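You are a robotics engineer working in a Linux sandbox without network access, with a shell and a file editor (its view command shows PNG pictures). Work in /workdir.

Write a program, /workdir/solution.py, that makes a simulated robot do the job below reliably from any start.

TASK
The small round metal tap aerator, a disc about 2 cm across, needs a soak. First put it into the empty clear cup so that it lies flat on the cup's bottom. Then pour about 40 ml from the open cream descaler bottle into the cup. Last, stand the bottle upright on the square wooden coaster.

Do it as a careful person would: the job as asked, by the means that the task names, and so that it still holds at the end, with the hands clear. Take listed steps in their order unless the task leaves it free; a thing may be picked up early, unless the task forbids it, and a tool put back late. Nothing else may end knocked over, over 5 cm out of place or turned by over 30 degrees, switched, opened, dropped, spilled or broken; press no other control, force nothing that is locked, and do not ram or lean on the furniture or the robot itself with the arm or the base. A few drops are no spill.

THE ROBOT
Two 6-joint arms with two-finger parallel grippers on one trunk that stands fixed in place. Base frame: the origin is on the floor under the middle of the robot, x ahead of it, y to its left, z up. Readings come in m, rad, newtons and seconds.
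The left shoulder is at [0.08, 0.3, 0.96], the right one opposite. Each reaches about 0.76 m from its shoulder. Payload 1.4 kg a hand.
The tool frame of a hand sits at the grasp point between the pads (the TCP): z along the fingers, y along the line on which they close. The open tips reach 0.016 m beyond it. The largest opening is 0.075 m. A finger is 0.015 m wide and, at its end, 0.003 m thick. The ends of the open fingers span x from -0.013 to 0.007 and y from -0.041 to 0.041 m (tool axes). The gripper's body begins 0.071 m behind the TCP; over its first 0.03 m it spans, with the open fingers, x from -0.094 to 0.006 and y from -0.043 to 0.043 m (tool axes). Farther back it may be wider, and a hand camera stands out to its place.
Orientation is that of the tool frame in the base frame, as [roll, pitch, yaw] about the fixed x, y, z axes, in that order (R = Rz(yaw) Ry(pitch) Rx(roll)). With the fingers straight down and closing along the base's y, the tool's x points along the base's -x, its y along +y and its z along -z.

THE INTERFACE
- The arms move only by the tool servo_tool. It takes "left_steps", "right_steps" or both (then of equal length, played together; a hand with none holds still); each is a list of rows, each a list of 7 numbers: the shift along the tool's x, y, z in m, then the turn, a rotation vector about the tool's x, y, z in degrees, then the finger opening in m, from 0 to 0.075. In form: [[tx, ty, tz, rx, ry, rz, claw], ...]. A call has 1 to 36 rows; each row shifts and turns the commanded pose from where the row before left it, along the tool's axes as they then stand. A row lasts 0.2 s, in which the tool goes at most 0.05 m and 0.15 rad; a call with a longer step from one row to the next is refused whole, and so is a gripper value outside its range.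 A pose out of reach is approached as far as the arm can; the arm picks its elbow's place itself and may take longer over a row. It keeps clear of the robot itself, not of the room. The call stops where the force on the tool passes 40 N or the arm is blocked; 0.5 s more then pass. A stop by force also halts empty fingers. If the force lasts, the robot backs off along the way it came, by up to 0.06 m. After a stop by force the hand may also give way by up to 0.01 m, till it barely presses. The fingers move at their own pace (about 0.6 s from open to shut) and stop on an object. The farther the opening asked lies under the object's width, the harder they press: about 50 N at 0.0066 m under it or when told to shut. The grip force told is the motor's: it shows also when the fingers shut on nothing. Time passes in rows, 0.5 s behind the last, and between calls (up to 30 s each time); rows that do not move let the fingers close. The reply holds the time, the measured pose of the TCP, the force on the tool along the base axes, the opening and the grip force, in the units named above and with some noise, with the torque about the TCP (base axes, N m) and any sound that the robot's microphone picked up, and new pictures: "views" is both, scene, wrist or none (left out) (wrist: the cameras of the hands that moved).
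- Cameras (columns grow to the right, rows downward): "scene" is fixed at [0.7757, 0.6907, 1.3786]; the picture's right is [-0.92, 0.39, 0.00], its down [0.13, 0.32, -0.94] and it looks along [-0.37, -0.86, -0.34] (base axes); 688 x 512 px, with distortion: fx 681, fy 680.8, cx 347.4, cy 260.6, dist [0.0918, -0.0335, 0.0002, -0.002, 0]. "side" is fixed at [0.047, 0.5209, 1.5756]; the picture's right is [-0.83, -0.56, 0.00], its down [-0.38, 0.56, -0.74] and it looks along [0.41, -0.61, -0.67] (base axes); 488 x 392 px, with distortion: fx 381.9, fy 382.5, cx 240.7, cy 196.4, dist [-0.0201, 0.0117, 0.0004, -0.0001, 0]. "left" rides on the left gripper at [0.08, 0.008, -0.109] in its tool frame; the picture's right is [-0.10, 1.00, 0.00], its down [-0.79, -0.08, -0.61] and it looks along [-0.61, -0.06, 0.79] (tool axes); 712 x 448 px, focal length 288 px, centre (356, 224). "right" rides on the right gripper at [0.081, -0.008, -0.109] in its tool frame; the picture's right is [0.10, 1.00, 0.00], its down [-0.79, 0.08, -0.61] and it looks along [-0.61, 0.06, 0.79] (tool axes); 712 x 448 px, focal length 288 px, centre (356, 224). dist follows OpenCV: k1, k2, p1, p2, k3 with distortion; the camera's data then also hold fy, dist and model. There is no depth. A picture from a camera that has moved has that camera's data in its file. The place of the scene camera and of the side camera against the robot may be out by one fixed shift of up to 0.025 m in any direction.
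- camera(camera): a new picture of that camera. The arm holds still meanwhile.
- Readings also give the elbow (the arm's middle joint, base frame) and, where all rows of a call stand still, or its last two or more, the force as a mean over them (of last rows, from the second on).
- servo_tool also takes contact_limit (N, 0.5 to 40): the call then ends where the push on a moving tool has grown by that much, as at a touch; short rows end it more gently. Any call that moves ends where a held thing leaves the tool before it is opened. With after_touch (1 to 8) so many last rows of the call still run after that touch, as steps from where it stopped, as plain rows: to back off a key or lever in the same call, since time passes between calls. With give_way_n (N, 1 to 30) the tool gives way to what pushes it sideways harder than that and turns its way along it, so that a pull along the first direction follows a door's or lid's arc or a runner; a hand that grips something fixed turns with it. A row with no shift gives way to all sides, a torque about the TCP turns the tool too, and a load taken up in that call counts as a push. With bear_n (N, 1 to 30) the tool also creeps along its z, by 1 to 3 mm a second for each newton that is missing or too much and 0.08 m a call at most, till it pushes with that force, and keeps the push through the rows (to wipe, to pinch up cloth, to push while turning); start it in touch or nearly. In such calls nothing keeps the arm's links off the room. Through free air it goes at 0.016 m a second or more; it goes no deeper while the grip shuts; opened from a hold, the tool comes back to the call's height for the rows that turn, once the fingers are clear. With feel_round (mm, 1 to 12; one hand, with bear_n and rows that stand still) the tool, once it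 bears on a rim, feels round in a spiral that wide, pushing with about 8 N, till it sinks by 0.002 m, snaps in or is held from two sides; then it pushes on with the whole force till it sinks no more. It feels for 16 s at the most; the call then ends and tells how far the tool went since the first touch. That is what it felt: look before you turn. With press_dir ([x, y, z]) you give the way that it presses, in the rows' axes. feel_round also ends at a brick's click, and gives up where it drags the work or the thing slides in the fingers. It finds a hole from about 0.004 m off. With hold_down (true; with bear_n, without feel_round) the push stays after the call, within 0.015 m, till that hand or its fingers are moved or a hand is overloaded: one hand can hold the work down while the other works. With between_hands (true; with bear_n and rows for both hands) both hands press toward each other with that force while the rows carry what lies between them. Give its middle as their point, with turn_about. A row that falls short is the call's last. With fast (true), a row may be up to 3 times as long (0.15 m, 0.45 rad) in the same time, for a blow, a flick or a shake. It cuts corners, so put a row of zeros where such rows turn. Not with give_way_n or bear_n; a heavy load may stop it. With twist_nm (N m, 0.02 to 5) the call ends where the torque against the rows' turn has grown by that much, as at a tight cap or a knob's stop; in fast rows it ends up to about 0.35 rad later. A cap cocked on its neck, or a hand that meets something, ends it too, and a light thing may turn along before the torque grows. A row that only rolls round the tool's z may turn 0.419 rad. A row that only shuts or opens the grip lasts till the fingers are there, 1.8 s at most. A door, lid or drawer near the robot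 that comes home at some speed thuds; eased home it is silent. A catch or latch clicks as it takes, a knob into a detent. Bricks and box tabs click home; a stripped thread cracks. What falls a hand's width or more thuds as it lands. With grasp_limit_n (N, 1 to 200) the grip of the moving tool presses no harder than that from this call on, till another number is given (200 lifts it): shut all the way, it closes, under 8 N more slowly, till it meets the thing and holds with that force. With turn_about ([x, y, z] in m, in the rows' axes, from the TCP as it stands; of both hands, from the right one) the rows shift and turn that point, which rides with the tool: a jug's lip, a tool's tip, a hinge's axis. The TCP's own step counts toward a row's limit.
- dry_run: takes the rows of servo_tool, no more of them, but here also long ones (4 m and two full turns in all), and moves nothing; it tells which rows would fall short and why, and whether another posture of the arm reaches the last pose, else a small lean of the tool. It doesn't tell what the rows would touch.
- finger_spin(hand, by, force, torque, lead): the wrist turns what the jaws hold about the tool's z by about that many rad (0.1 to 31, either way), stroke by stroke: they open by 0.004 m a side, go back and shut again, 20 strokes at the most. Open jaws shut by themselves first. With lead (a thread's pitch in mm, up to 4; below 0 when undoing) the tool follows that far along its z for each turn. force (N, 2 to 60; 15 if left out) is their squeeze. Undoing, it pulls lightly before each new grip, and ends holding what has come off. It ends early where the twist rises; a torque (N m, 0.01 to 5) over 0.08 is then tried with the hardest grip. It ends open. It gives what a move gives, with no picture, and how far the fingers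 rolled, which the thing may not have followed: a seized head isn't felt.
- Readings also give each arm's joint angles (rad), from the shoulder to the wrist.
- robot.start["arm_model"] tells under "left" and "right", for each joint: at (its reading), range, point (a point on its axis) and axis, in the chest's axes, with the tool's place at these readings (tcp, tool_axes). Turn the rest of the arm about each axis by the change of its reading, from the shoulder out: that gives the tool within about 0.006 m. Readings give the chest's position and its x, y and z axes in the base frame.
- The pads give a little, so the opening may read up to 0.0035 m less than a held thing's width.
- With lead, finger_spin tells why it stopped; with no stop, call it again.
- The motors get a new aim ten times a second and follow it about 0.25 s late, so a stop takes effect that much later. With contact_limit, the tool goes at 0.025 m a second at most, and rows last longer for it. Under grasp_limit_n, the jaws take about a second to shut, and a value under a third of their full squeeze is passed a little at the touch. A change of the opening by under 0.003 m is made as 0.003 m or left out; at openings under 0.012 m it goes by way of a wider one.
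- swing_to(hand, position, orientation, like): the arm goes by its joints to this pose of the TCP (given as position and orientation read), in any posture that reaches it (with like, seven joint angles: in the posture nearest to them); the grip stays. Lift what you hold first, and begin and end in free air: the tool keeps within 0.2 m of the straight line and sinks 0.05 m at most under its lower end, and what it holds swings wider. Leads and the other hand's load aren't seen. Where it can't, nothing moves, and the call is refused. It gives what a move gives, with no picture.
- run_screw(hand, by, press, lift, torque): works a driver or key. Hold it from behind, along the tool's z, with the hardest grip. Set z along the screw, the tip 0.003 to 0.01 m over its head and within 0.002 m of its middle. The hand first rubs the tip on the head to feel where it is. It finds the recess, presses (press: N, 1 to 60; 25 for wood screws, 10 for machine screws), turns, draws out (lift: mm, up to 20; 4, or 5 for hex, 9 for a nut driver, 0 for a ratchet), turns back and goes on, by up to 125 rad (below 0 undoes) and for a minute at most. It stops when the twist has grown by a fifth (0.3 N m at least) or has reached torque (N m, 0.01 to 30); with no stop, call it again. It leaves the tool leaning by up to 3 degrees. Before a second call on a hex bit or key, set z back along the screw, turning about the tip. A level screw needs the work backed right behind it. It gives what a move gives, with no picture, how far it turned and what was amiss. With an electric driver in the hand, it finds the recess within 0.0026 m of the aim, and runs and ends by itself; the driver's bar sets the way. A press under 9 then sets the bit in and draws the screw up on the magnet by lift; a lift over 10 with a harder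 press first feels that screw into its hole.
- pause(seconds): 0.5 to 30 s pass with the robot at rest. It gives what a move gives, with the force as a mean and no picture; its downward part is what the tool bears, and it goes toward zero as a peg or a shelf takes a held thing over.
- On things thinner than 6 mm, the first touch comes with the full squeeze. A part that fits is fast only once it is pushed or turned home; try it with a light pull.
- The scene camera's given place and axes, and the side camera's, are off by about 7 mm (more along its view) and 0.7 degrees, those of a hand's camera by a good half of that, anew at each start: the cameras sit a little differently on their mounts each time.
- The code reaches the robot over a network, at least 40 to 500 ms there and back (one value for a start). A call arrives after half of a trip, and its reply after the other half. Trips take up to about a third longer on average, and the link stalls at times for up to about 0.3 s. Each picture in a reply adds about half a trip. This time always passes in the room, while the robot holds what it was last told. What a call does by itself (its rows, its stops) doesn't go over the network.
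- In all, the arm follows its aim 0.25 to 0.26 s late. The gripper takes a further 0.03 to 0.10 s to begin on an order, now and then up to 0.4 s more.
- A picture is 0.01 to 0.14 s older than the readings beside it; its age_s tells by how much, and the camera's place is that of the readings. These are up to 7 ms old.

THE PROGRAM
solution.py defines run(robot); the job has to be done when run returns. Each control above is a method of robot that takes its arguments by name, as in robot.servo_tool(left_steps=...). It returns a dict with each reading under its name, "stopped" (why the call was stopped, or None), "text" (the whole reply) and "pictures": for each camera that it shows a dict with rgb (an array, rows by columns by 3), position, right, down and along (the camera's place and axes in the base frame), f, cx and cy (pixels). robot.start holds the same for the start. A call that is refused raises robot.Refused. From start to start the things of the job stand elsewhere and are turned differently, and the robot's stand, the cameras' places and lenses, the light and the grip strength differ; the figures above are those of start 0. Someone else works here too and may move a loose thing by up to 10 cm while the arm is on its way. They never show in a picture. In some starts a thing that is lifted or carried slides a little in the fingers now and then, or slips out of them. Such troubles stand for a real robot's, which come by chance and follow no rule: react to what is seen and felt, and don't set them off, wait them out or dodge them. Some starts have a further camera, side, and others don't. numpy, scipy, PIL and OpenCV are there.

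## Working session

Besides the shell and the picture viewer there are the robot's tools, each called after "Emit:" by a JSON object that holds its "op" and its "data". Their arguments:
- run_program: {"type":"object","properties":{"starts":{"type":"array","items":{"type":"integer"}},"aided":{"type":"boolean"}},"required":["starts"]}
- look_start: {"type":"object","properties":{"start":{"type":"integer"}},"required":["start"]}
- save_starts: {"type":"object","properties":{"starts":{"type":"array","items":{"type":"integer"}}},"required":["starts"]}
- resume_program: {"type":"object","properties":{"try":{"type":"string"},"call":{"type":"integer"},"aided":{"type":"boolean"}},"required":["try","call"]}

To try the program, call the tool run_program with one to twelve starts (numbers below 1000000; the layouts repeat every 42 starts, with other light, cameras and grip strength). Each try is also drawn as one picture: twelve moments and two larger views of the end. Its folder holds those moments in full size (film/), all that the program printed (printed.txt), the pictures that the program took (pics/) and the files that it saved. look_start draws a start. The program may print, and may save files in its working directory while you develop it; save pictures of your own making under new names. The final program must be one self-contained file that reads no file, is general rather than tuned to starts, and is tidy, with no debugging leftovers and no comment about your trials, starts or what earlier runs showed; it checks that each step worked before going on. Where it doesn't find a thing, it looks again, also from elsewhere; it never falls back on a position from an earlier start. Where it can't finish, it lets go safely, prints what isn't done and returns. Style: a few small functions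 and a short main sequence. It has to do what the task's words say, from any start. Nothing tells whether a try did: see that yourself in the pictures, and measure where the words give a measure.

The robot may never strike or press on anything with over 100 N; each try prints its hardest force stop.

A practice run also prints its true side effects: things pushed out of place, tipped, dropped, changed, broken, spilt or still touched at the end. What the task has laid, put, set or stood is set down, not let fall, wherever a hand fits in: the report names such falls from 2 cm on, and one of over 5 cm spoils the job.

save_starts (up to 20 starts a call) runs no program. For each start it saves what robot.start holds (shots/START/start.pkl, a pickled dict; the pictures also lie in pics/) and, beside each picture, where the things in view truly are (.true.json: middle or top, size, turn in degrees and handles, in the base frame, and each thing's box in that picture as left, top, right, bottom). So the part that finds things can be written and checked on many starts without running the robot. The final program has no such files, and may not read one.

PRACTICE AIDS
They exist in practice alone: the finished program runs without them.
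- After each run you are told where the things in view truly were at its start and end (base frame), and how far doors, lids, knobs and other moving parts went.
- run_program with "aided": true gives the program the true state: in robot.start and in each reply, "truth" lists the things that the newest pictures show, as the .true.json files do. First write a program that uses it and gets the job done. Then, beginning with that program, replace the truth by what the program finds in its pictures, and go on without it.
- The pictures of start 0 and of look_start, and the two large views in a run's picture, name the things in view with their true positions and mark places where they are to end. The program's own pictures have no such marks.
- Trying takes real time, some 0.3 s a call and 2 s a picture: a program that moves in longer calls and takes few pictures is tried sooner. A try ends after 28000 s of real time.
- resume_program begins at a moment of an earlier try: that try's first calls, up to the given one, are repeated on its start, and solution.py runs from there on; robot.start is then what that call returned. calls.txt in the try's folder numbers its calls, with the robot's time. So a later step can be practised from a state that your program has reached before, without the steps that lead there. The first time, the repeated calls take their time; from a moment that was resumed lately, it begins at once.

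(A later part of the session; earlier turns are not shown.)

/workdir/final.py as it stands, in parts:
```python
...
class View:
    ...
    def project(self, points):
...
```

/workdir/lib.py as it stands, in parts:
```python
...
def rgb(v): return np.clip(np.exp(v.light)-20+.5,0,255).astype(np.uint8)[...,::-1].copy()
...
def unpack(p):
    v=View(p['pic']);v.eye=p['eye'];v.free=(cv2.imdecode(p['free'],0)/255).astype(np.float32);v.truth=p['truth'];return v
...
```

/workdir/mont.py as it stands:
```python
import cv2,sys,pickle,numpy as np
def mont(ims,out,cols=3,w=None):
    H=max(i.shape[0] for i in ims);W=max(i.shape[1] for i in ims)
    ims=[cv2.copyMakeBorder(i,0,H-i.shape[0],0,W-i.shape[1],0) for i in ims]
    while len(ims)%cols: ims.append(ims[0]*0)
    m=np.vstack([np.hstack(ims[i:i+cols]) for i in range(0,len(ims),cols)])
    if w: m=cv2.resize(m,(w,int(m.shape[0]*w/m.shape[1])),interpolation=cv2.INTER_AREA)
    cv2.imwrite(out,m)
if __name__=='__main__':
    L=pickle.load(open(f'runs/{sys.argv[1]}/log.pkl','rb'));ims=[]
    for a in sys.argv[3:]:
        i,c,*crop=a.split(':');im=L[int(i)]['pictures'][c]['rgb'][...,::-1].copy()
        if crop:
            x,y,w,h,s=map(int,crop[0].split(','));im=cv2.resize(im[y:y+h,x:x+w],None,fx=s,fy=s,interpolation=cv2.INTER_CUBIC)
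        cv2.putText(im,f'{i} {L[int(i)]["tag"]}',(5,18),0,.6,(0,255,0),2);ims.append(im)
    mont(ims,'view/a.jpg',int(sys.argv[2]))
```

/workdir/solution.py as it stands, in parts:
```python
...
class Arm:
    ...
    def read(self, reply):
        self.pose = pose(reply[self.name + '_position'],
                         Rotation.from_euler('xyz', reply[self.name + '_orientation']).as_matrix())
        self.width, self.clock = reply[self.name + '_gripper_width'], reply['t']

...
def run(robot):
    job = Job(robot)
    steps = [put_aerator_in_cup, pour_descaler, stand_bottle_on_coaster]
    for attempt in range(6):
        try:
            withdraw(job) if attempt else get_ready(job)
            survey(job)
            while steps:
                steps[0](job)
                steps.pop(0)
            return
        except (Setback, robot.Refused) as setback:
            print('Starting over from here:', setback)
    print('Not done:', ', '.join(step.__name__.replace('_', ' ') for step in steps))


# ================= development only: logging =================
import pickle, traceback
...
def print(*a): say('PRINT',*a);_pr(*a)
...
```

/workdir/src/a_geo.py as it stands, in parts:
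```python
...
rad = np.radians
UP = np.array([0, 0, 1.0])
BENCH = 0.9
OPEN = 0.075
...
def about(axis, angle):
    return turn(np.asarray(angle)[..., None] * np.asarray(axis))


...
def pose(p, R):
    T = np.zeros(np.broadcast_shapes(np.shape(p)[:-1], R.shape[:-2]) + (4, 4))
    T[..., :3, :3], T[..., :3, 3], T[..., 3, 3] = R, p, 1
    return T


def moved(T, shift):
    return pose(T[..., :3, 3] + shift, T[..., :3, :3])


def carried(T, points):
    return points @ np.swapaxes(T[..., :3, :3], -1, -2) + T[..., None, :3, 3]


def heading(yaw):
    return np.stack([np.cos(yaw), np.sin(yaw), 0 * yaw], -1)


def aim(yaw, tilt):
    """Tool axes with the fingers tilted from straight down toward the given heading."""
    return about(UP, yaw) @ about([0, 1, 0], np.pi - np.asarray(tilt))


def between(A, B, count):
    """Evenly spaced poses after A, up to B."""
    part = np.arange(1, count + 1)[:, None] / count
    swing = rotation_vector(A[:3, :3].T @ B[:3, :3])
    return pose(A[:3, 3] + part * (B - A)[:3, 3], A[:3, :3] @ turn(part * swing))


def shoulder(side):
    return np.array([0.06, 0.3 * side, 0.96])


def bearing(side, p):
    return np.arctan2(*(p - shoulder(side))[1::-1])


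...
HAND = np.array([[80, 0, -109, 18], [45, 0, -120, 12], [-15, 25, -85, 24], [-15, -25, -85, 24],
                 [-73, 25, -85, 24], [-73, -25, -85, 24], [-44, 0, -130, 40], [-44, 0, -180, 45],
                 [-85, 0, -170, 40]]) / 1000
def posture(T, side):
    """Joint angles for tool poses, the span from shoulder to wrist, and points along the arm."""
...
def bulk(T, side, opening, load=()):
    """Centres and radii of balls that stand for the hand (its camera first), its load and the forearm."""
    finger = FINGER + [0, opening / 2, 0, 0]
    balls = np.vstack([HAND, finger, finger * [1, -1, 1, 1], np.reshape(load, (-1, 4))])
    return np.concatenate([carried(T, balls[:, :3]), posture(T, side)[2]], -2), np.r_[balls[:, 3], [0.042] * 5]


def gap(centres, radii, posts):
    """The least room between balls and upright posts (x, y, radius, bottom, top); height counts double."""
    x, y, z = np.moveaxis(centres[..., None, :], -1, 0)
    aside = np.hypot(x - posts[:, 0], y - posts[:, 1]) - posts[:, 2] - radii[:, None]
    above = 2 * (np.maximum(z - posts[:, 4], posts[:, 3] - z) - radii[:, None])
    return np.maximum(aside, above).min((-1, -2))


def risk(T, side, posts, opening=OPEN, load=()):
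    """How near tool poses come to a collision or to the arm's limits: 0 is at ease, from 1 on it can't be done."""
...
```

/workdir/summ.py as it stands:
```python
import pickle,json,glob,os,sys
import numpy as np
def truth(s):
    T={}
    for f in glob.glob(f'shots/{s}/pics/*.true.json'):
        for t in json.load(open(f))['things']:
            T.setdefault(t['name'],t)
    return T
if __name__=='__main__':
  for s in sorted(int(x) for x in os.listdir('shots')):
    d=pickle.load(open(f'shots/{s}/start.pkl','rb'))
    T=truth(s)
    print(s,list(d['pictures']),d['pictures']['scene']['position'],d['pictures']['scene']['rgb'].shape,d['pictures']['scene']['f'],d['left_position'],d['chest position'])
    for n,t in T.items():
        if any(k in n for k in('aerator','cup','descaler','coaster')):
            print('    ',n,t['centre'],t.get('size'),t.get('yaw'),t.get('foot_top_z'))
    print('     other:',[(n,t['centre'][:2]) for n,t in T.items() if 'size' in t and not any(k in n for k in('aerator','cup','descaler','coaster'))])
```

```bash
cd /workdir && cat ed.py; ls runs | tail -5; ls runs/042*; cp -r src src_bak_1243; grep -h "level#" runs/019_start0/out.txt | cut -c1-80 | tail -32
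```

```text
def sub(f,a,b):
    f='/workdir/src/'+f;s=open(f).read();assert s.count(a)==1,(f,a,s.count(a));open(f,'w').write(s.replace(a,b))
def span(f,a,b,new):
    f='/workdir/src/'+f;s=open(f).read();i=s.index(a);j=s.index(b,i+1) if b else len(s);open(f,'w').write(s[:i]+new+s[j:])
038_start5
039_start5
040_start5
041_start5
042_start5
calls.txt
film
film.png
log.pkl
out.txt
pics
printed.txt
solution.py
 80 119.8 level#17 4.0 mm 0.0 ml 70 [0.626, -0.037, 0.993]
 82 120.7 level#18 4.0 mm 0.0 ml 71 [0.626, -0.037, 0.994]
 84 121.5 level#19 4.0 mm 0.0 ml 72 [0.625, -0.038, 0.996]
 86 122.3 level#20 4.0 mm 0.0 ml 73 [0.625, -0.038, 0.994]
 88 123.2 level#21 4.0 mm 0.0 ml 74 [0.626, -0.038, 0.997]
 90 124.0 level#22 4.0 mm 0.0 ml 75 [0.626, -0.038, 0.994]
 92 124.8 level#23 4.0 mm 0.0 ml 75 [0.626, -0.038, 0.994]
 94 125.6 level#24 4.0 mm 0.0 ml 76 [0.625, -0.038, 0.995]
 96 126.5 level#25 4.0 mm 0.0 ml 77 [0.625, -0.038, 0.996]
 98 127.3 level#26 4.0 mm 0.0 ml 78 [0.626, -0.038, 0.997]
100 128.1 level#27 4.0 mm 0.0 ml 79 [0.626, -0.037, 1.0]
102 129.2 level#28 4.0 mm 0.0 ml 80 [0.626, -0.038, 1.0]
104 130.0 level#29 4.0 mm 0.0 ml 81 [0.626, -0.038, 1.001]
106 130.9 level#30 4.5 mm 0.9 ml 81 [0.626, -0.038, 0.999]
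108 131.8 level#31 4.5 mm 0.9 ml 82 [0.625, -0.038, 0.999]
110 132.7 level#32 4.5 mm 0.9 ml 82 [0.626, -0.038, 0.999]
112 133.5 level#33 11.0 mm 12.8 ml 82 [0.626, -0.038, 0.999]
114 134.3 level#34 11.5 mm 13.7 ml 83 [0.626, -0.038, 1.0]
116 135.2 level#35 13.5 mm 17.5 ml 83 [0.626, -0.037, 1.0]
118 136.1 level#36 14.0 mm 18.5 ml 83 [0.626, -0.037, 1.002]
120 136.9 level#37 15.0 mm 20.4 ml 83 [0.626, -0.037, 1.002]
122 137.8 level#38 15.5 mm 21.4 ml 83 [0.626, -0.037, 1.002]
124 138.6 level#39 16.0 mm 22.3 ml 84 [0.627, -0.037, 1.004]
126 139.4 level#40 16.5 mm 23.3 ml 84 [0.627, -0.037, 1.005]
128 140.2 level#41 17.5 mm 25.2 ml 84 [0.627, -0.037, 1.005]
130 141.1 level#42 18.5 mm 27.2 ml 85 [0.626, -0.038, 1.006]
132 141.9 level#43 21.0 mm 32.2 ml 85 [0.626, -0.037, 1.005]
134 142.7 level#44 22.0 mm 34.2 ml 85 [0.626, -0.037, 1.004]
136 143.6 level#45 22.0 mm 34.2 ml 85 [0.626, -0.037, 1.004]
138 144.5 level#46 22.5 mm 35.2 ml 86 [0.627, -0.037, 1.006]
140 145.3 level#47 25.5 mm 41.3 ml 86 [0.627, -0.037, 1.006]
142 148.1 level#48 27.0 mm 44.4 ml 75 [0.623, -0.03, 0.984]
```

```bash
cd /workdir && python3 - <<'E'
s=open('runs/042_start5/solution.py').read()
i=s.index("print('Not done:'");j=s.index('# ================= development')
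print(s[i:j])
E
cat runs/042_start5/out.txt | cut -c1-200
```

```text
print('Not done:', ', '.join(step.__name__.replace('_', ' ') for step in steps))

def run(robot):
    job=Job(robot);arm=min(job.arms.values(),key=lambda a:a.width);arm.opening=0;g=np.random.default_rng(int.from_bytes(__import__('os').urandom(4),'big'))
    def rel(): return np.subtract(TRUTH['aerator']['centre'],TRUTH['cup']['centre'])+[0,0,.03]
    robot.camera(camera=arm.name);yaw=np.arctan2(arm.pose[1,2],arm.pose[0,2]);way=heading(yaw);c0=np.array(TRUTH['cup']['centre']);tilt=np.degrees(np.arccos(-arm.pose[2,2]))
    def show(tag): r=rel();say(tag,'%d fwd %d side %d z %d'%(tilt,r@way*1e3,r@np.cross(UP,way)*1e3,r[2]*1e3),'tilt',TRUTH['aerator']['tilt'],TRUTH['aerator']['yaw']-round(np.degrees(yaw)),'cup',mm(TRUTH['cup']['centre']-c0),TRUTH['cup']['tilt'])
    goal=np.interp(tilt,[23,34,51],[.037,.044,.052])*UP+.007*way+g.normal(0,.001,3)
    T=pose(arm.pose[:3,3]+goal-rel(),about(np.cross(UP,way),g.choice([-1,1,1])*g.uniform(.08,.12))@arm.pose[:3,:3]);arm.settle(moved(T,.014*UP),.002,.006);T=moved(arm.pose,goal-rel());arm.settle(T,.002,.006);show('DROP')
    arm.set_fingers(arm.width+.005);show('DROP')



  2  53.8 MOVED aerator [0.493, 0.086, 0.957] [0.495, 0.085, 0.941] 3
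  3  54.7 MOVED aerator [0.495, 0.085, 0.941] [0.495, 0.087, 0.945] 3
  4  55.5 MOVED aerator [0.495, 0.087, 0.945] [0.497, 0.086, 0.956] 4
  6  57.2 MOVED aerator [0.497, 0.086, 0.956] [0.495, 0.087, 0.952] 3
  6  57.2 settle (5 calls) left err [-0.6  0.4 -1. ] bias [-0.4  2.  11.7]
  8  59.2 MOVED aerator [0.495, 0.088, 0.95] [0.494, 0.088, 0.942] 3
  9  60.0 settle (3 calls) left err [-0.1 -0.6  0.6] bias [1.1 2.1 1. ]
  9  60.0 DROP 24 fwd 6 side 0 z 39 tilt 3 175.0 cup [-2. -2.  0.] 0
 10  61.7 MOVED aerator [0.495, 0.087, 0.94] [0.495, 0.088, 0.91] 0
 10  61.7 set_fingers (1 calls) left 0.026 -> 0.0255
 10  61.7 DROP 24 fwd 6 side 0 z 9 tilt 0 175.0 cup [-2. -1.  0.] 0
```

```bash
cd /workdir && cat > src/b_plan.py <<'E'


# ---------------------------------------------------------------- planning

# The room that each thing takes, as posts (radius, bottom, top) over its foot; 'home' is where the cup has to return.
ROOM = {'aerator': [(0.011, 0, 0.012)], 'cup': [(0.03, 0, 0.06)], 'bottle': [(0.03, 0, 0.105), (0.019, 0, 0.13)],
        'coaster': [(0.055, 0, 0.012)], 'cap': [(0.021, 0, 0.02)], 'home': [(0.04, 0, 0)],
        'pad': [(0.033, 0, 0.012), (0.019, 0, 0.055)], 'pad end': [(0.033, 0, 0.012), (0.019, 0, 0.055)],
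        'sprayer': [(0.062, 0, 0.17), (0.035, 0, 0.26), (0.11, 0.19, 0.21)]}
# Ways to hold a thing: tilts of the fingers, the TCP's height over the foot and its distance short of the axis.
Hold = namedtuple('Hold', 'tilts height short opening squeeze width')
PINCH = Hold(np.arange(20, 56, 2.5), 0.019, 0.007, 0.045, 20, 0.0205)
IN_CUP = Hold(np.arange(20, 33, 2.5), 0.052, 0, 0.03, 20, 0.0205)
NECK = Hold(np.arange(60, 97, 4), 0.122, 0.006, 0.065, 40, 0.037)
BODY = Hold(np.arange(62, 79, 4), np.array([0.06, 0.061, 0.067, 0.075, 0.084]), 0.002, OPEN, 40, 0.0585)
RIM = Hold(np.arange(42, 67, 4), np.array([0.046] * 5 + [0.05, 0.056]), 0.002, OPEN, 10, 0.056)
RELAY = {'aerator': PINCH, 'bottle': NECK, 'cup': RIM}
YAWS = rad(np.arange(-60, 61, 7.5))
Plan = namedtuple('Plan', 'risk side take put')
Pour = namedtuple('Pour', 'risk yaw swing poses')


def distance(a, b):
    return np.linalg.norm((a - b)[..., :2], axis=-1)


def cup_is_away(places):
    return distance(places['cup'], places.get('home', places['cup'])) > 0.032


def obstacles(places, *without):
    trunk, without = [0, 0, 0.1, 0, 1.0], without + ('home',) * ('cup' in without)
    return np.array([trunk] + [[*p[:2], r, p[2] + low, p[2] + high] for name, p in places.items()
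                               if name not in without for r, low, high in ROOM[name]])


def as_posts(centres, radii):
    z = centres[..., 2]
    return np.stack([centres[..., 0], centres[..., 1], radii + 0 * z, z - radii, z + radii], -1).reshape(-1, 5)


def backed_off(T, far=0.07):
    return moved(T, -far * T[..., :3, 2])


def load_balls(name, grip):
    heights = {'aerator': [0.006], 'cup': [0.03], 'bottle': [0.025, 0.06, 0.1]}[name]
    return [[*(grip @ [0, 0, z, 1])[:3], ROOM[name][0][0]] for z in heights]


def blindness(T, target, posts, parts=(0.15, 0.9)):
    """How near the posts come to (these parts of) the lines of sight from hands at T to the target; 1 is a touch."""
    eye, part = carried(T, HAND[:1, :3]), np.linspace(*parts, 8)
    return 1 - gap(eye + part[:, None] * (target - eye), 0.012 * part, posts) / 0.02


def holds(side, foot, hold, posts, toward=None):
    """Tool poses, by tilt and yaw, to hold a thing that stands at foot, and the risks of going there."""
    yaws = bearing(side, foot if toward is None else toward) + YAWS
    T = pose(foot + np.reshape(hold.height, (-1, 1, 1)) * UP - hold.short * heading(yaws),
             aim(yaws, rad(hold.tilts)[:, None]))
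    way = np.stack([backed_off(T, far) for far in (0, 0.035, 0.07)])
    risks = np.maximum(risk(way, side, posts, hold.opening), 0.8 * blindness(way, foot + 0.008 * UP, posts))
    return T, risks.max(0) + 0.1 * YAWS ** 2


def by_tilt(T, risks):
    """The best of these poses for each tilt, and their risks."""
    return T[np.arange(len(T)), risks.argmin(1)], risks.min(1)


def pour_poses(cup, grip, yaw, swing, tips):
    """Tool poses that tip the bottle, held at grip in tool axes, toward yaw + swing with its lip over the cup."""
    way = heading(yaw + swing)
    tipped = about(np.cross(UP, way), rad(tips))
    height = np.interp(tips, [0, 30, 55, 65, 75, 85], [0.17, 0.14, 0.106, 0.098, 0.092, 0.09])
    lip = cup + height[..., None] * UP - np.interp(tips, [0, 30, 55], [0.075, 0.045, 0.012])[..., None] * way
    foot = lip - (tipped @ (0.017 * way + 0.13 * UP)[..., None])[..., 0]
    return pose(foot, tipped @ about(UP, yaw)) @ np.linalg.inv(grip)


def grip_on(thing, T):
    """The pose of a round thing in the axes of the tool at T, spun so that its x points away from the hand."""
    grip = np.linalg.inv(T) @ thing
    return grip @ pose(0 * UP, about(UP, np.arctan2(grip[2, 1], grip[2, 0])))


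def pours(places, side, grip):
    """Ways to tip the held bottle, best first; the more it tips forward, the farther the stream is from the fingers."""
    cup = places['cup']
    yaw, swing = np.array(list(product(bearing(side, cup) + YAWS, rad([-70, -60, -50, 50, 60, 70])))).T
    T = pour_poses(cup, grip, yaw, swing, np.array([0, 30, 55, 75, 95.0])[:, None])
    risks = risk(T, side, obstacles(places, 'cup', 'bottle', 'aerator'), 0.06, load_balls('bottle', grip)).max(0)
    risks += 0.4 * (abs(swing) - rad(50)) + 0.02 * abs(yaw - bearing(side, cup))
    return [Pour(risks[i], yaw[i], swing[i], T[2:, i]) for i in risks.argsort()]


def plan_carry(places, name, hold, goal, *without):
    """The best hand and pose to take a thing and stand it at goal; the cup is not to be turned on the way."""
    plans, toward = [], (places[name] + goal) / 2 if name == 'cup' else None
    for side in (1, -1):
        T, taking = holds(side, places[name], hold, obstacles(places, name), toward)
        putting = holds(side, goal, hold, obstacles(places, name, *without), toward)[1]
        take, risks = by_tilt(T, (taking ** 4 + (putting if name == 'cup' else putting.min(1)[:, None]) ** 4) ** 0.25)
        best = (risks + 0.002 * hold.tilts).argmin()
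        plans.append(Plan(risks[best], side, take[best], None))
    return min(plans, key=lambda plan: plan.risk)


def plan_setting(places, side, name, grip, goal, *without):
    """The best pose to stand a held thing at goal."""
    spins = YAWS / 10 if name == 'cup' else bearing(side, goal) + YAWS
    T = pose(goal, about(UP, spins)) @ np.linalg.inv(grip)
    way = np.stack([T, moved(T, 0.03 * UP), backed_off(T)])
    risks = risk(way, side, obstacles(places, name, *without)).max(0) + 0.1 * YAWS ** 2
    return Plan(risks.min(), side, None, T[risks.argmin()])


def plan_insertion(places):
    """The best hand and poses to take the aerator, if it is on the bench, and to reach steeply into the cup."""
    plans = []
    for side in (1, -1):
        put, putting = by_tilt(*holds(side, places['cup'], IN_CUP, obstacles(places, 'aerator', 'cup')))
        take, taking = [None], np.zeros((1, 1))
        if 'aerator' in places:
            take, taking = by_tilt(*holds(side, places['aerator'], PINCH, obstacles(places, 'aerator')))
            slant = abs(IN_CUP.tilts - PINCH.tilts[:, None] - 2.5)  # the hand sags a little more in the air
            taking = taking[:, None] ** 3 + (slant / 14) ** 3
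        risks = (taking + putting ** 3) ** (1 / 3)
        i, j = np.unravel_index((risks + 0.015 * IN_CUP.tilts).argmin(), risks.shape)
        plans.append(Plan(risks[i, j], side, take[i], put[j]))
    return min(plans, key=lambda plan: plan.risk)


def plan_pouring(places):
    """The best hand and pose to take the bottle for the pour, and if it can, to stand it on the coaster."""
    plans, places = [], {**places, 'cup': places['home' if cup_is_away(places) else 'cup']}
    for side in (1, -1):
        take, taking = by_tilt(*holds(side, places['bottle'], BODY, obstacles(places, 'bottle')))
        putting = holds(side, places['coaster'] + 0.012 * UP, BODY, obstacles(places, 'bottle', 'coaster'))[1].min(1)
        for i in np.flatnonzero(taking < 1.2):
            pouring = pours(places, side, grip_on(pose(places['bottle'], np.eye(3)), take[i]))[0].risk
            total = (taking[i] ** 3 + pouring ** 3 + min(putting[i], 0.7) ** 3 + 0.05 * abs(i - 1.5) ** 2) ** (1 / 3)
            plans.append(Plan(total, side, take[i], None))
    return min(plans, key=lambda plan: plan.risk, default=Plan(3, 0, None, None))


def plan_standing(places):
    return plan_carry(places, 'bottle', BODY, places['coaster'] + 0.012 * UP, 'coaster')


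def return_spot(places):
    """The cup's own place, or one a little nearer if that is at the end of both arms' reach."""
    home = places['home']
    nearer = home - min((shoulder(1), shoulder(-1)), key=lambda p: distance(p, home))
    far = np.hypot(*nearer[:2])
    spots = home - np.outer([0, 0.01, 0.02], nearer * [1, 1, 0] / far)
    room = gap(spots[:, None], np.array([0.03]), obstacles(places, 'cup'))
    return spots[(room.clip(max=0.02) - (distance(spots, home - nearer) - 0.64).clip(-0.001) / 2).argmax()]


def plan_return(places):
    return plan_carry(places, 'cup', RIM, return_spot(places))


def free_spots(places, name):
    """Places on the bare bench among the known things, well clear of each."""
    hull = cv2.convexHull(np.float32([p[:2] for p in places.values()]))
    spots = np.array([[x, y, BENCH] for x, y in product(np.arange(0.36, 0.8, 0.03), np.arange(-0.36, 0.36, 0.03))
                      if cv2.pointPolygonTest(hull, (x, y), True) > 0])
    return spots[gap(spots[:, None], np.array([ROOM[name][0][0]]), obstacles(places, name)) > 0.03]


def plan_relay(places, names, stages):
    """The move of one of the named things to a free spot that most eases the stages, or None if none is worth it."""
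    def trouble(layout):
        return sum(np.log1p(stage(layout).risk ** 3) for stage in stages)

    best, least = None, trouble(places) - 0.1
    for name in set(names) & set(places):
        for spot in free_spots(places, name)[::2]:
            plan, layout = plan_carry(places, name, RELAY[name], spot), {**places, name: spot}
            cost = plan.risk ** 3 / 4 + distance(spot, places[name]) / 3
            if name == 'cup':
                layout.setdefault('home', places['cup'])
            if plan.risk < 1.1 and cost < least:
                cost += trouble(layout)
                if cost < least:
                    best, least = (name, spot, plan), cost
    return best


def plan_watch(places, side, name, other, load=()):
    """A pose, clear of the other arm, from which this hand's camera sees a thing past its shut fingers and load."""
    tilt, lift, askance = (42, 0.07, 0.55) if load else (48, 0.03, 0.45)
    way, aside, far = np.array(list(product(bearing(side, places[name]) + np.arange(-1.2, 1.3, 0.15),
                                            [-askance, askance], [0.2, 0.24, 0.28, 0.33, 0.4]))).T
    eye = places[name] - far[:, None] * heading(way) + (lift + 0.33 * far[:, None]) * UP
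    R = aim(way + aside, rad(tilt))
    T = pose(eye - R @ HAND[0, :3], R)
    things, middle = obstacles(places, name), places[name] + 0.4 * ROOM[name][0][2] * UP
    risks = np.max([risk(T, side, obstacles(places), 0, load), 1.5 - gap(*bulk(T, side, 0), other) / 0.06,
                    blindness(T, middle, np.vstack([other, things]), (0.2, 0.85)),
                    0.55 * blindness(T, middle, things, (1.1, 1.4)).clip(max=1)], 0)
    risks = risks ** 2 + 2.5 * abs(far - 0.2 - 0.04 * bool(load))
    return Plan(risks.min(), side, None, T[risks.argmin()])


def plan_watched_pour(places, side, grip):
    """The pour and the other hand's place to watch it from that go best together."""
    load = load_balls('bottle', grip)
    pairs = [(pour, plan_watch(places, -side, 'cup', as_posts(*bulk(pour.poses, side, 0.06, load))))
             for pour in pours(places, side, grip)[:50]]
    return min(pairs, key=lambda pair: pair[0].risk ** 2 + pair[0].risk / 3 + pair[1].risk)


def plan_way(start, goal, side, posts, opening, load):
    """Poses to pass from start to goal: each end is raised and drawn back as far as is best."""
    def detours(T):
        back = -heading(bearing(side, T[:3, 3]))
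        return [moved(T, up * UP + far * back) for up, far in product([0, 0.04, 0.09, 0.15], [0, 0.06, 0.14])]

    def cost(A, B):
        risks = risk(between(A, B, 12), side, posts, opening, load)
        return (risks ** 4).mean() + risks.max() ** 4 + np.linalg.norm((B - A)[:3, 3])

    outs = [(cost(start, A), A) for A in detours(start)]
    ins = [(cost(goal, B), B) for B in detours(goal)]
    _, A, B = min(((a + b + cost(A, B), A, B) for (a, A), (b, B) in product(outs, ins)), key=lambda way: way[0])
    return [A, B, goal]
E
cat > t8.py <<'E'
import sys,time
exec(open('src/a_geo.py').read()+open('src/b_plan.py').read())
from summ import truth
KEY={'aerator':'tap aerator','cup':'dosing cup','bottle':'descaler bottle','coaster':'split wooden coaster','pad':'paint pad','sprayer':'pressure sprayer'}
def world(s):
    T=truth(s);W={k:np.r_[T[n]['centre'][:2],.9] for k,n in KEY.items() if n in T};W['cap']=W['pad']+[.27,-.24,0] if 'descaler cap' not in T else np.r_[T['descaler cap']['centre'][:2],.9];W['pad end']=W['pad']+[0,.018,0];W['pad']=W['pad']-[0,.018,0];return W
def yt(T): return '%d/%d'%(np.degrees(np.arctan2(T[1,2],T[0,2])),np.degrees(np.arccos(-T[2,2])))
def prep(W,names,*stages):
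    o=''
    for k in range(4):
        p=stages[0](W)
        if p.risk<.85: break
        r=plan_relay(W,names,stages)
        if r is None: break
        if r[0]=='cup': W.setdefault('home',W['cup'])
        o+=' [%.2f: %s %s %d mm %.2f]'%(p.risk,r[0],'LR'[r[2].side<0],distance(r[1],W[r[0]])*1e3,r[2].risk);W[r[0]]=r[1]
    p=stages[0](W);return p,o+' %s %s %.2f %s'%(stages[0].__name__[5:8].upper(),'LR'[p.side<0],p.risk,yt(p.take))
def play(W):
    p,o=prep(W,RELAY,plan_insertion,plan_pouring);o+=' '+yt(p.put);W.pop('aerator')
    if cup_is_away(W):
        p,t=prep(W,['bottle'],plan_return,plan_pouring);W['cup']=return_spot(W);o+=t+' %d'%(distance(W['cup'],W['home'])*1e3)
    W.pop('home',0)
    p,t=prep(W,['bottle'],plan_pouring);o+=t
    g=grip_on(pose(W.pop('bottle'),np.eye(3)),p.take);q,w=plan_watched_pour(W,p.side,g);o+=' pour %.2f span %.3f'%(q.risk,posture(q.poses,p.side)[1].max())
    o+=' watch %.2f %.2f'%(w.risk,np.linalg.norm((w.put@[.08,0,-.109,1])[:2]-W['cup'][:2]))
    o+=' coa %.2f'%plan_setting(W,p.side,'bottle',g,W['coaster']+.012*UP,'coaster').risk
    return o
if __name__=='__main__':
  for s in (map(int,sys.argv[1:]) if sys.argv[1:] else range(32)):
    t0=time.time();print('%2d'%s+play(world(s)),'%.0fs'%(time.time()-t0),flush=True)
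E
export OMP_NUM_THREADS=1; (python3 t8.py $(seq 0 15) > /tmp/a.txt 2>&1 & python3 t8.py $(seq 16 31) > /tmp/b.txt 2>&1; wait); cat /tmp/a.txt /tmp/b.txt
```

```text
 0 [1.69: cup L 85 mm 0.01] INS L 0.00 -41/27 -23/29 RET R 0.00 35/58 0 POU R 0.26 -16/66 pour 0.28 span 0.469 watch 0.20 0.28 coa 0.04 7s
 1 [1.07: aerator R 239 mm 0.65] INS R 0.25 0/32 17/32 POU R 0.30 18/70 pour 0.16 span 0.358 watch 0.10 0.24 coa 0.00 6s
 2 [0.90: aerator R 187 mm 0.88] INS R 0.11 79/27 31/29 POU R 0.25 -42/66 pour 0.08 span 0.434 watch 0.10 0.24 coa 0.00 6s
 3 INS L 0.85 -33/32 -21/29 POU L 0.67 -8/74 pour 0.00 span 0.452 watch 0.40 0.24 coa 0.00 1s
 4 INS L 0.70 -8/37 -24/32 POU R 0.62 20/74 pour 0.01 span 0.474 watch 0.10 0.24 coa 0.00 1s
 5 [0.89: aerator L 78 mm 0.95] INS L 0.21 -15/32 -25/32 POU R 0.42 -6/70 pour 0.07 span 0.463 watch 0.11 0.24 coa 0.02 6s
 6 [2.42: cup R 141 mm 0.01] INS L 0.46 7/29 -33/32 RET R 0.01 13/54 0 POU R 0.60 -38/62 pour 0.14 span 0.472 watch 0.37 0.33 coa 0.00 8s
 7 INS R 0.75 37/40 28/32 POU R 0.49 -18/70 pour 0.07 span 0.419 watch 0.23 0.24 coa 0.30 1s
 8 [3.13: cup L 137 mm 0.15] INS L 0.03 19/29 -16/32 RET L 0.00 -14/58 20 [0.97: bottle R 74 mm 0.00] POU L 0.25 -49/66 pour 0.50 span 0.460 watch 0.46 0.33 coa 0.00 9s
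 9 [4.49: cup L 141 mm 0.84] INS L 1.31 -20/29 -30/32 RET L 0.40 -27/66 19 [0.87: bottle R 252 mm 0.02] POU L 0.65 -26/74 pour 0.61 span 0.491 watch 0.33 0.33 coa 0.00 14s
10 [1.78: cup R 40 mm 0.00] [1.31: bottle R 309 mm 0.50] INS L 1.31 -63/32 -30/32 RET L 0.00 -30/54 0 POU R 0.30 -49/66 pour 0.19 span 0.449 watch 0.40 0.24 coa 0.00 11s
11 INS L 0.02 5/25 -39/27 POU L 0.24 -49/66 pour 0.16 span 0.358 watch 0.10 0.24 coa 0.00 1s
12 [1.44: aerator L 165 mm 0.74] INS R 0.83 51/35 29/32 POU R 0.56 20/62 pour 0.19 span 0.398 watch 0.24 0.28 coa 0.00 8s
13 INS R 0.00 40/20 24/22 POU R 0.24 -6/66 pour 0.16 span 0.337 watch 0.12 0.24 coa 0.00 1s
14 INS L 0.72 -16/27 -21/25 POU L 0.26 -11/66 pour 0.08 span 0.455 watch 0.17 0.24 coa 0.00 1s
15 [2.35: cup L 178 mm 0.13] INS L 0.28 -53/29 -29/32 RET L 0.02 1/54 0 [1.11: bottle R 77 mm 0.00] POU L 0.24 -32/66 pour 0.24 span 0.450 watch 0.43 0.33 coa 0.19 8s
16 [3.97: cup L 128 mm 0.55] [1.15: bottle L 21 mm 0.00] INS L 1.15 -40/29 -27/32 RET L 0.53 -2/66 19 POU L 0.39 -36/70 pour 0.32 span 0.480 watch 0.33 0.33 coa 0.00 25s
17 [1.36: aerator L 121 mm 0.66] INS L 0.35 -38/32 -18/32 POU R 0.40 30/70 pour 0.15 span 0.423 watch 0.10 0.24 coa 0.00 5s
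18 [1.15: cup L 84 mm 0.10] INS L 0.03 9/29 -16/32 RET L 0.01 2/42 0 POU L 0.24 -28/66 pour 0.18 span 0.436 watch 0.36 0.33 coa 0.00 6s
19 [3.34: cup L 136 mm 0.24] INS L 1.73 0/35 -20/32 RET L 0.00 -14/58 20 POU L 0.71 -26/66 pour 0.62 span 0.466 watch 0.60 0.40 coa 1.46 9s
20 [1.86: cup L 60 mm 0.52] [1.36: bottle L 53 mm 0.00] [0.90: aerator L 83 mm 0.69] INS L 0.67 3/32 -9/32 RET L 0.00 -10/45 0 POU L 0.38 -27/70 pour 0.28 span 0.446 watch 0.33 0.33 coa 0.57 7s
21 [4.78: aerator L 144 mm 0.78] INS R 4.31 31/42 19/32 POU R 0.88 17/78 pour 0.70 span 0.496 watch 0.43 0.33 coa 0.01 7s
22 [1.10: cup L 73 mm 0.00] INS L 0.39 -24/25 -20/27 RET L 0.00 -21/42 0 POU R 0.33 17/70 pour 0.14 span 0.458 watch 0.15 0.24 coa 0.01 6s
23 [0.95: aerator L 125 mm 0.93] INS L 0.10 -5/29 -26/32 POU R 0.56 16/62 pour 0.07 span 0.470 watch 0.15 0.24 coa 0.00 4s
24 [1.79: aerator L 133 mm 1.07] INS L 0.18 0/32 -28/32 [1.01: bottle R 84 mm 0.10] POU R 0.27 -1/66 pour 0.07 span 0.473 watch 0.15 0.24 coa 0.00 8s
25 [1.59: bottle R 95 mm 0.83] [1.59: cup L 95 mm 0.11] [1.22: aerator L 37 mm 1.02] INS L 0.82 -3/37 -19/32 RET L 0.11 13/54 0 POU R 0.24 22/66 pour 0.19 span 0.459 watch 0.20 0.28 coa 0.00 17s
26 INS L 0.42 -4/35 -30/32 POU R 0.45 21/70 pour 0.26 span 0.388 watch 0.13 0.24 coa 0.00 1s
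27 INS L 0.53 -9/25 -19/32 POU L 0.24 -35/66 pour 0.15 span 0.390 watch 0.14 0.24 coa 0.00 1s
28 [2.50: cup L 63 mm 0.00] INS L 1.64 -46/35 -26/32 RET L 0.00 -24/54 0 POU R 0.67 9/74 pour 0.54 span 0.494 watch 0.20 0.28 coa 0.00 7s
29 [1.65: cup R 65 mm 0.00] INS R 0.03 20/30 19/32 RET R 0.00 20/45 0 POU R 0.25 -39/66 pour 0.12 span 0.449 watch 0.24 0.28 coa 0.00 5s
30 [2.24: cup L 162 mm 0.07] [0.96: aerator L 69 mm 1.00] INS L 0.10 3/30 -32/32 RET L 0.07 -31/58 0 POU R 0.24 15/66 pour 0.15 span 0.443 watch 0.20 0.28 coa 0.00 19s
31 [3.03: cup L 118 mm 0.00] [1.35: aerator L 83 mm 0.92] INS L 0.53 -1/32 -19/32 RET L 0.00 -21/54 20 [0.86: bottle R 128 mm 0.00] POU L 0.44 -17/70 pour 0.20 span 0.472 watch 0.51 0.33 coa 0.64 9s
```

```bash
cd /workdir && cat > t41.py <<'E'
from t8 import *
from mont import mont
ims=[]
for s in map(int,sys.argv[1:]):
    W=world(s);im=np.full((330,480,3),255,np.uint8);px=lambda p:(int((.45-p[1])*480),int((.95-p[0])*480))
    for sd in(1,-1): cv2.circle(im,px(shoulder(sd)),int(.56*480),(200,200,200),1)
    cv2.line(im,px([.33,.5]),px([.33,-.6]),(0,0,0))
    for p in free_spots(W,'cup'): cv2.circle(im,px(p),1,(0,160,0),-1)
    for k,p in W.items(): cv2.circle(im,px(p),int(ROOM[k][0][0]*480),{'cup':(255,0,0),'bottle':(0,0,255),'aerator':(0,0,0)}.get(k,(120,120,120)),2 if k!='aerator' else -1)
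    cv2.putText(im,str(s),(4,20),0,.6,(0,0,0),2);ims.append(im)
mont(ims,'view/a.jpg',3)
E
python3 t41.py 9 10 16 19 21 28; python3 - <<'E'
from t8 import *
np.set_printoptions(suppress=True,precision=3,linewidth=200)
for s in range(32):
    W=world(s);T=truth(s);print(s,W['pad'][:2],W['sprayer'][:2],min(p[0] for p in W.values()),[k for k in T if k not in KEY.values()] if s<2 else '')
print(truth(0))
E
```

```text
0 [0.43  0.192] [ 0.53  -0.411] 0.425 ['touch-up paint tray', 'right tool drawer', 'left tool drawer', 'glue gun switch', 'sprayer vent key', 'glue gun', 'sprayer pump handle', 'sprayer thumb trigger', 'glue gun trigger', 'dish soap bottle flip lid']
1 [0.53  0.065] [ 0.63  -0.538] 0.509 ['touch-up paint tray', 'right tool drawer', 'left tool drawer', 'glue gun switch', 'trimmer battery', 'glue gun', 'glue gun trigger', 'sprayer vent key', 'sprayer pump handle', 'soap bar']
2 [0.48  0.093] [ 0.58 -0.51] 0.452 
3 [0.53  0.223] [ 0.63 -0.38] 0.505 
4 [0.48  0.298] [ 0.58  -0.305] 0.464 
5 [0.53  0.231] [ 0.63  -0.372] 0.491 
6 [0.48  0.206] [ 0.58  -0.397] 0.425 
7 [0.481 0.252] [ 0.581 -0.351] 0.481 
8 [0.53  0.294] [ 0.63  -0.309] 0.483 
9 [0.58 0.22] [ 0.68  -0.383] 0.55 
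10 [0.58  0.208] [ 0.68  -0.395] 0.542 
11 [0.38 0.24] [ 0.48  -0.363] 0.38 
12 [0.53  0.166] [ 0.63  -0.437] 0.522 
13 [0.48  0.111] [ 0.58  -0.492] 0.427 
14 [0.475 0.252] [ 0.575 -0.351] 0.475 
15 [0.53  0.236] [ 0.63  -0.367] 0.506 
16 [0.53  0.117] [ 0.63  -0.486] 0.491 
17 [0.613 0.252] [ 0.713 -0.351] 0.542 
18 [0.53  0.264] [ 0.63  -0.339] 0.493 
19 [0.643 0.302] [ 0.743 -0.301] 0.614 
20 [0.523 0.302] [ 0.623 -0.301] 0.523 
21 [0.58  0.146] [ 0.68  -0.457] 0.58 
22 [0.498 0.252] [ 0.598 -0.351] 0.498 
23 [0.48  0.267] [ 0.58  -0.336] 0.48 
24 [0.588 0.252] [ 0.688 -0.351] 0.535 
25 [0.58  0.217] [ 0.68  -0.386] 0.545 
26 [0.48  0.252] [ 0.58  -0.351] 0.48 
27 [0.471 0.252] [ 0.571 -0.351] 0.471 
28 [0.58  0.214] [ 0.68  -0.389] 0.58 
29 [0.48  0.017] [ 0.58  -0.586] 0.435 
30 [0.48  0.176] [ 0.58  -0.427] 0.456 
31 [0.552 0.252] [ 0.652 -0.351] 0.552 
{'tap aerator': {'name': 'tap aerator', 'centre': [0.425, -0.021, 0.906], 'size': [0.022, 0.021, 0.012], 'yaw': 65.0, 'tilt': 0, 'foot_top_z': [0.9, 0.912], 'box': [235, 212, 244, 222]}, 'dosing cup': {'name': 'dosing cup', 'centre': [0.607, 0.037, 0.93], 'size': [0.06, 0.057, 0.06], 'yaw': -147.0, 'tilt': 0, 'foot_top_z': [0.9, 0.96], 'box': [152, 178, 178, 210]}, 'descaler bottle': {'name': 'descaler bottle', 'centre': [0.683, -0.151, 0.965], 'size': [0.06, 0.058, 0.13], 'yaw': 32.0, 'tilt': 0, 'foot_top_z': [0.9, 1.03], 'box': [178, 114, 201, 162]}, 'split wooden coaster': {'name': 'split wooden coaster', 'centre': [0.538, -0.224, 0.906], 'size': [0.09, 0.09, 0.012], 'yaw': 74.0, 'tilt': 0, 'foot_top_z': [0.9, 0.912], 'box': [224, 145, 268, 175]}, 'paint pad': {'name': 'paint pad', 'centre': [0.43, 0.21, 0.927], 'size': [0.08, 0.05, 0.055], 'yaw': -90.0, 'tilt': 0, 'foot_top_z': [0.9, 0.955]}, 'touch-up paint tray':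 {'name': 'touch-up paint tray', 'centre': [0.43, 0.46, 0.91], 'size': [0.1, 0.07, 0.02], 'yaw': -90.0, 'tilt': 0, 'foot_top_z': [0.9, 0.92], 'box': [37, 347, 113, 398]}, 'pressure sprayer': {'name': 'pressure sprayer', 'centre': [0.53, -0.411, 1.006], 'size': [0.234, 0.124, 0.212], 'yaw': -90.0, 'tilt': 0, 'foot_top_z': [0.9, 1.112], 'box': [261, 63, 305, 143]}, 'right tool drawer': {'name': 'right tool drawer', 'centre': [0.536, -0.23, 0.761], 'handles': [[0.338, -0.23, 0.782]], 'moves': 'slides', 'axis': [-1.0, 0.0, 0.0], 'now': 0.0, 'shut_open': [0.0, 0.336], 'box': [227, 167, 333, 303]}, 'left tool drawer': {'name': 'left tool drawer', 'centre': [0.536, 0.43, 0.761], 'handles': [[0.338, 0.43, 0.782]], 'moves': 'slides', 'axis': [-1.0, 0.0, 0.0], 'now': 0.0, 'shut_open': [0.0, 0.336], 'box': [137, 291, 227, 398]}, 'glue gun switch': {'name': 'glue gun switch', 'centre': [0.622, 0.362, 0.935], 'handles': [[0.622, 0.363, 0.938]], 'moves': 'turns', 'axis': [1.0, 0.0, 0.0], 'pivot': [0.622, 0.36, 0.93], 'now': -0.0, 'shut_open': [0.0, 40.0], 'box': [46, 277, 54, 283]}, 'sprayer vent key': {'name': 'sprayer vent key', 'centre': [0.576, -0.41, 1.056], 'handles': [[0.578, -0.41, 1.058]], 'moves': 'slides', 'axis': [-0.71, 0.0, -0.71], 'now': -0.0, 'shut_open': [0.0, 0.003]}, 'glue gun': {'name': 'glue gun', 'centre': [0.669, 0.35, 0.915], 'size': [0.22, 0.133, 0.03], 'yaw': -90.0, 'tilt': 0, 'foot_top_z': [0.9, 0.93], 'handles': [[0.695, 0.326, 0.915]], 'box': [9, 244, 103, 325]}, 'sprayer pump handle': {'name': 'sprayer pump handle', 'centre': [0.53, -0.41, 1.141], 'handles': [[0.53, -0.41, 1.141]], 'moves': 'slides', 'axis': [0.0, 0.0, 1.0], 'now': -0.0, 'shut_open': [0.0, 0.09], 'box': [278, 53, 294, 72]}, 'sprayer thumb trigger': {'name': 'sprayer thumb trigger', 'centre':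 [0.53, -0.472, 1.105], 'handles': [[0.53, -0.472, 1.108]], 'moves': 'slides', 'axis': [0.0, 0.0, -1.0], 'now': -0.0, 'shut_open': [0.0, 0.003]}, 'glue gun trigger': {'name': 'glue gun trigger', 'centre': [0.672, 0.367, 0.915], 'handles': [[0.675, 0.372, 0.915]], 'moves': 'slides', 'axis': [0.0, -1.0, 0.0], 'now': -0.0, 'shut_open': [0.0, 0.014], 'box': [27, 269, 45, 283]}, 'dish soap bottle flip lid': {'name': 'dish soap bottle flip lid', 'centre': [0.134, -0.682, 0.776], 'handles': [[0.135, -0.666, 0.778]], 'moves': 'turns', 'axis': [1.0, -0.02, 0.0], 'pivot': [0.134, -0.699, 0.773], 'now': -0.0, 'shut_open': [0.0, 150.0]}}
```

View /workdir/view/a.jpg

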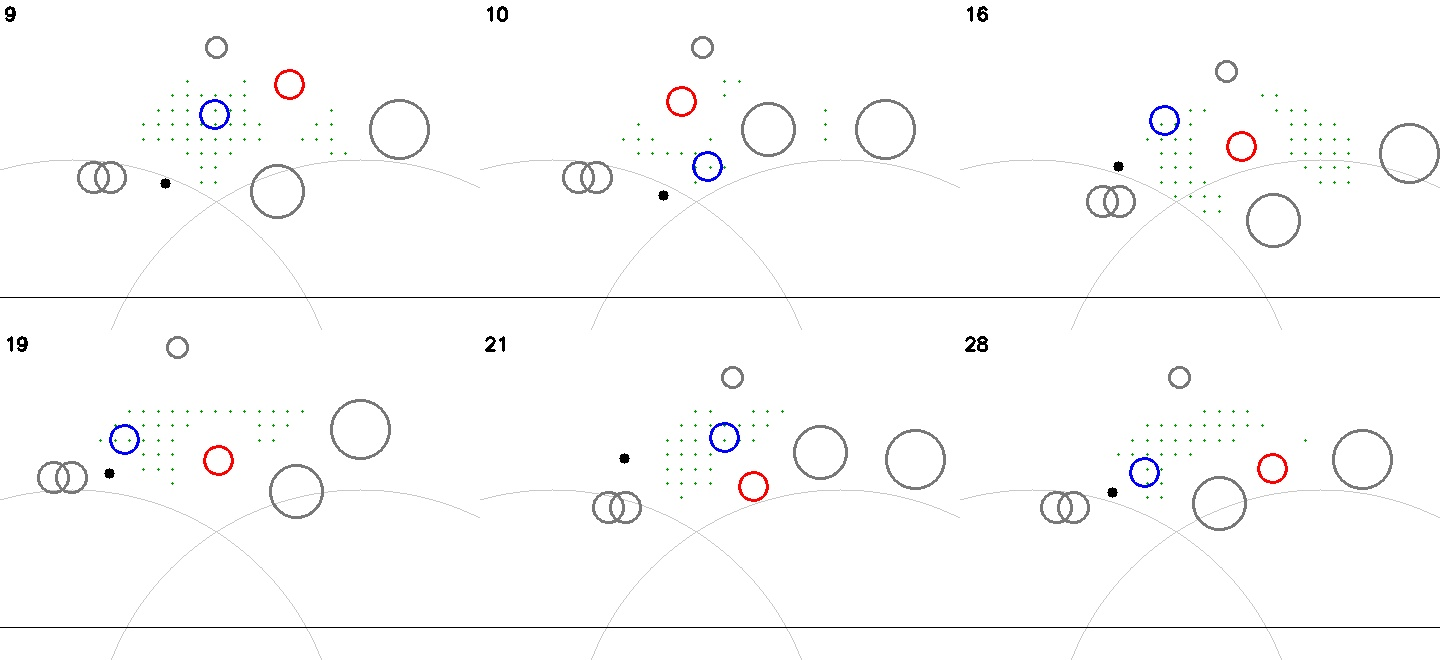

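```bash
cd /workdir && cat t26.py; cat t31.py; cat > t42.py <<'E'
from lib import *
ims=[]
for r in('019s9','019s2'):
    L=load(r);e=[e for e in L if e['kind']=='survey'][0];x=e['truth']['pad']['centre'][0]-.08
    for p in e['views']:
        v=unpack(p);im=rgb(v);
        for q in v.project(np.array([[x,y,.9] for y in np.arange(-.3,.31,.05)])): cv2.circle(im,(int(q[0]),int(q[1])),2,(0,255,0),-1)
        ims.append(cv2.resize(im,(480,320)))
mont(ims,'view/a.jpg',3)
E
python3 t42.py
```

```text
from lib import *
# dataset of surveys
D=[]
for d in sorted(glob.glob('runs/0[1-9][0-9]*')):
    if not os.path.exists(d+'/log.pkl') or d<'runs/012': continue
    L=pickle.load(open(d+'/log.pkl','rb'));S=[e for e in L if e['kind']=='survey']
    if not S or d[5:8] in('012','015'): continue
    for j,e in enumerate(S[:1]+S[-1:]*(len(S)>1)):
        D.append((d[5:].replace('_start','s')+'ab'[j],e))
pickle.dump(D,open('surveys.pkl','wb'));print([n for n,_ in D])
ims=[]
for n,e in D[:40:3]:
  for k in (0,4):
    v=unpack(e['views'][k]);im=rgb(v)
    for name,t in e['truth'].items():
        T=pose(np.r_[t['centre'][:2],.9],about(UP,rad(t['yaw'])))
        for p in drawn(v,name,T[None])[0]: cv2.circle(im,(int(p[0]*16),int(p[1]*16)),18,(255,0,0),-1,cv2.LINE_AA,4)
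    ims.append(cv2.resize(im,(534,336)))
mont(ims[:9],'view/a.jpg',3)
from lib import *
D=pickle.load(open('surveys.pkl','rb'))
for n,e in D[int(sys.argv[1])::2]:
    if len(sys.argv)>2 and not any(n.startswith(a) for a in sys.argv[2:]): continue
    V=[unpack(p) for p in e['views']];t=e['truth'];t0=time.time();P=find_things(V,list(KEY))
    if 'pad' in P: P['pad']=(P['pad']+P['pad end'])/2
    print(n,' '.join('%s %s(%d)'%(k[:3],'-' if k not in P else '?' if k not in t else '%.0f'%(1e3*np.linalg.norm((P[k]-t[k]['centre'])[:2])),sum(v.cache[k] for v in V).max()) for k in KEY),'%.0fs'%(time.time()-t0),flush=True)
```

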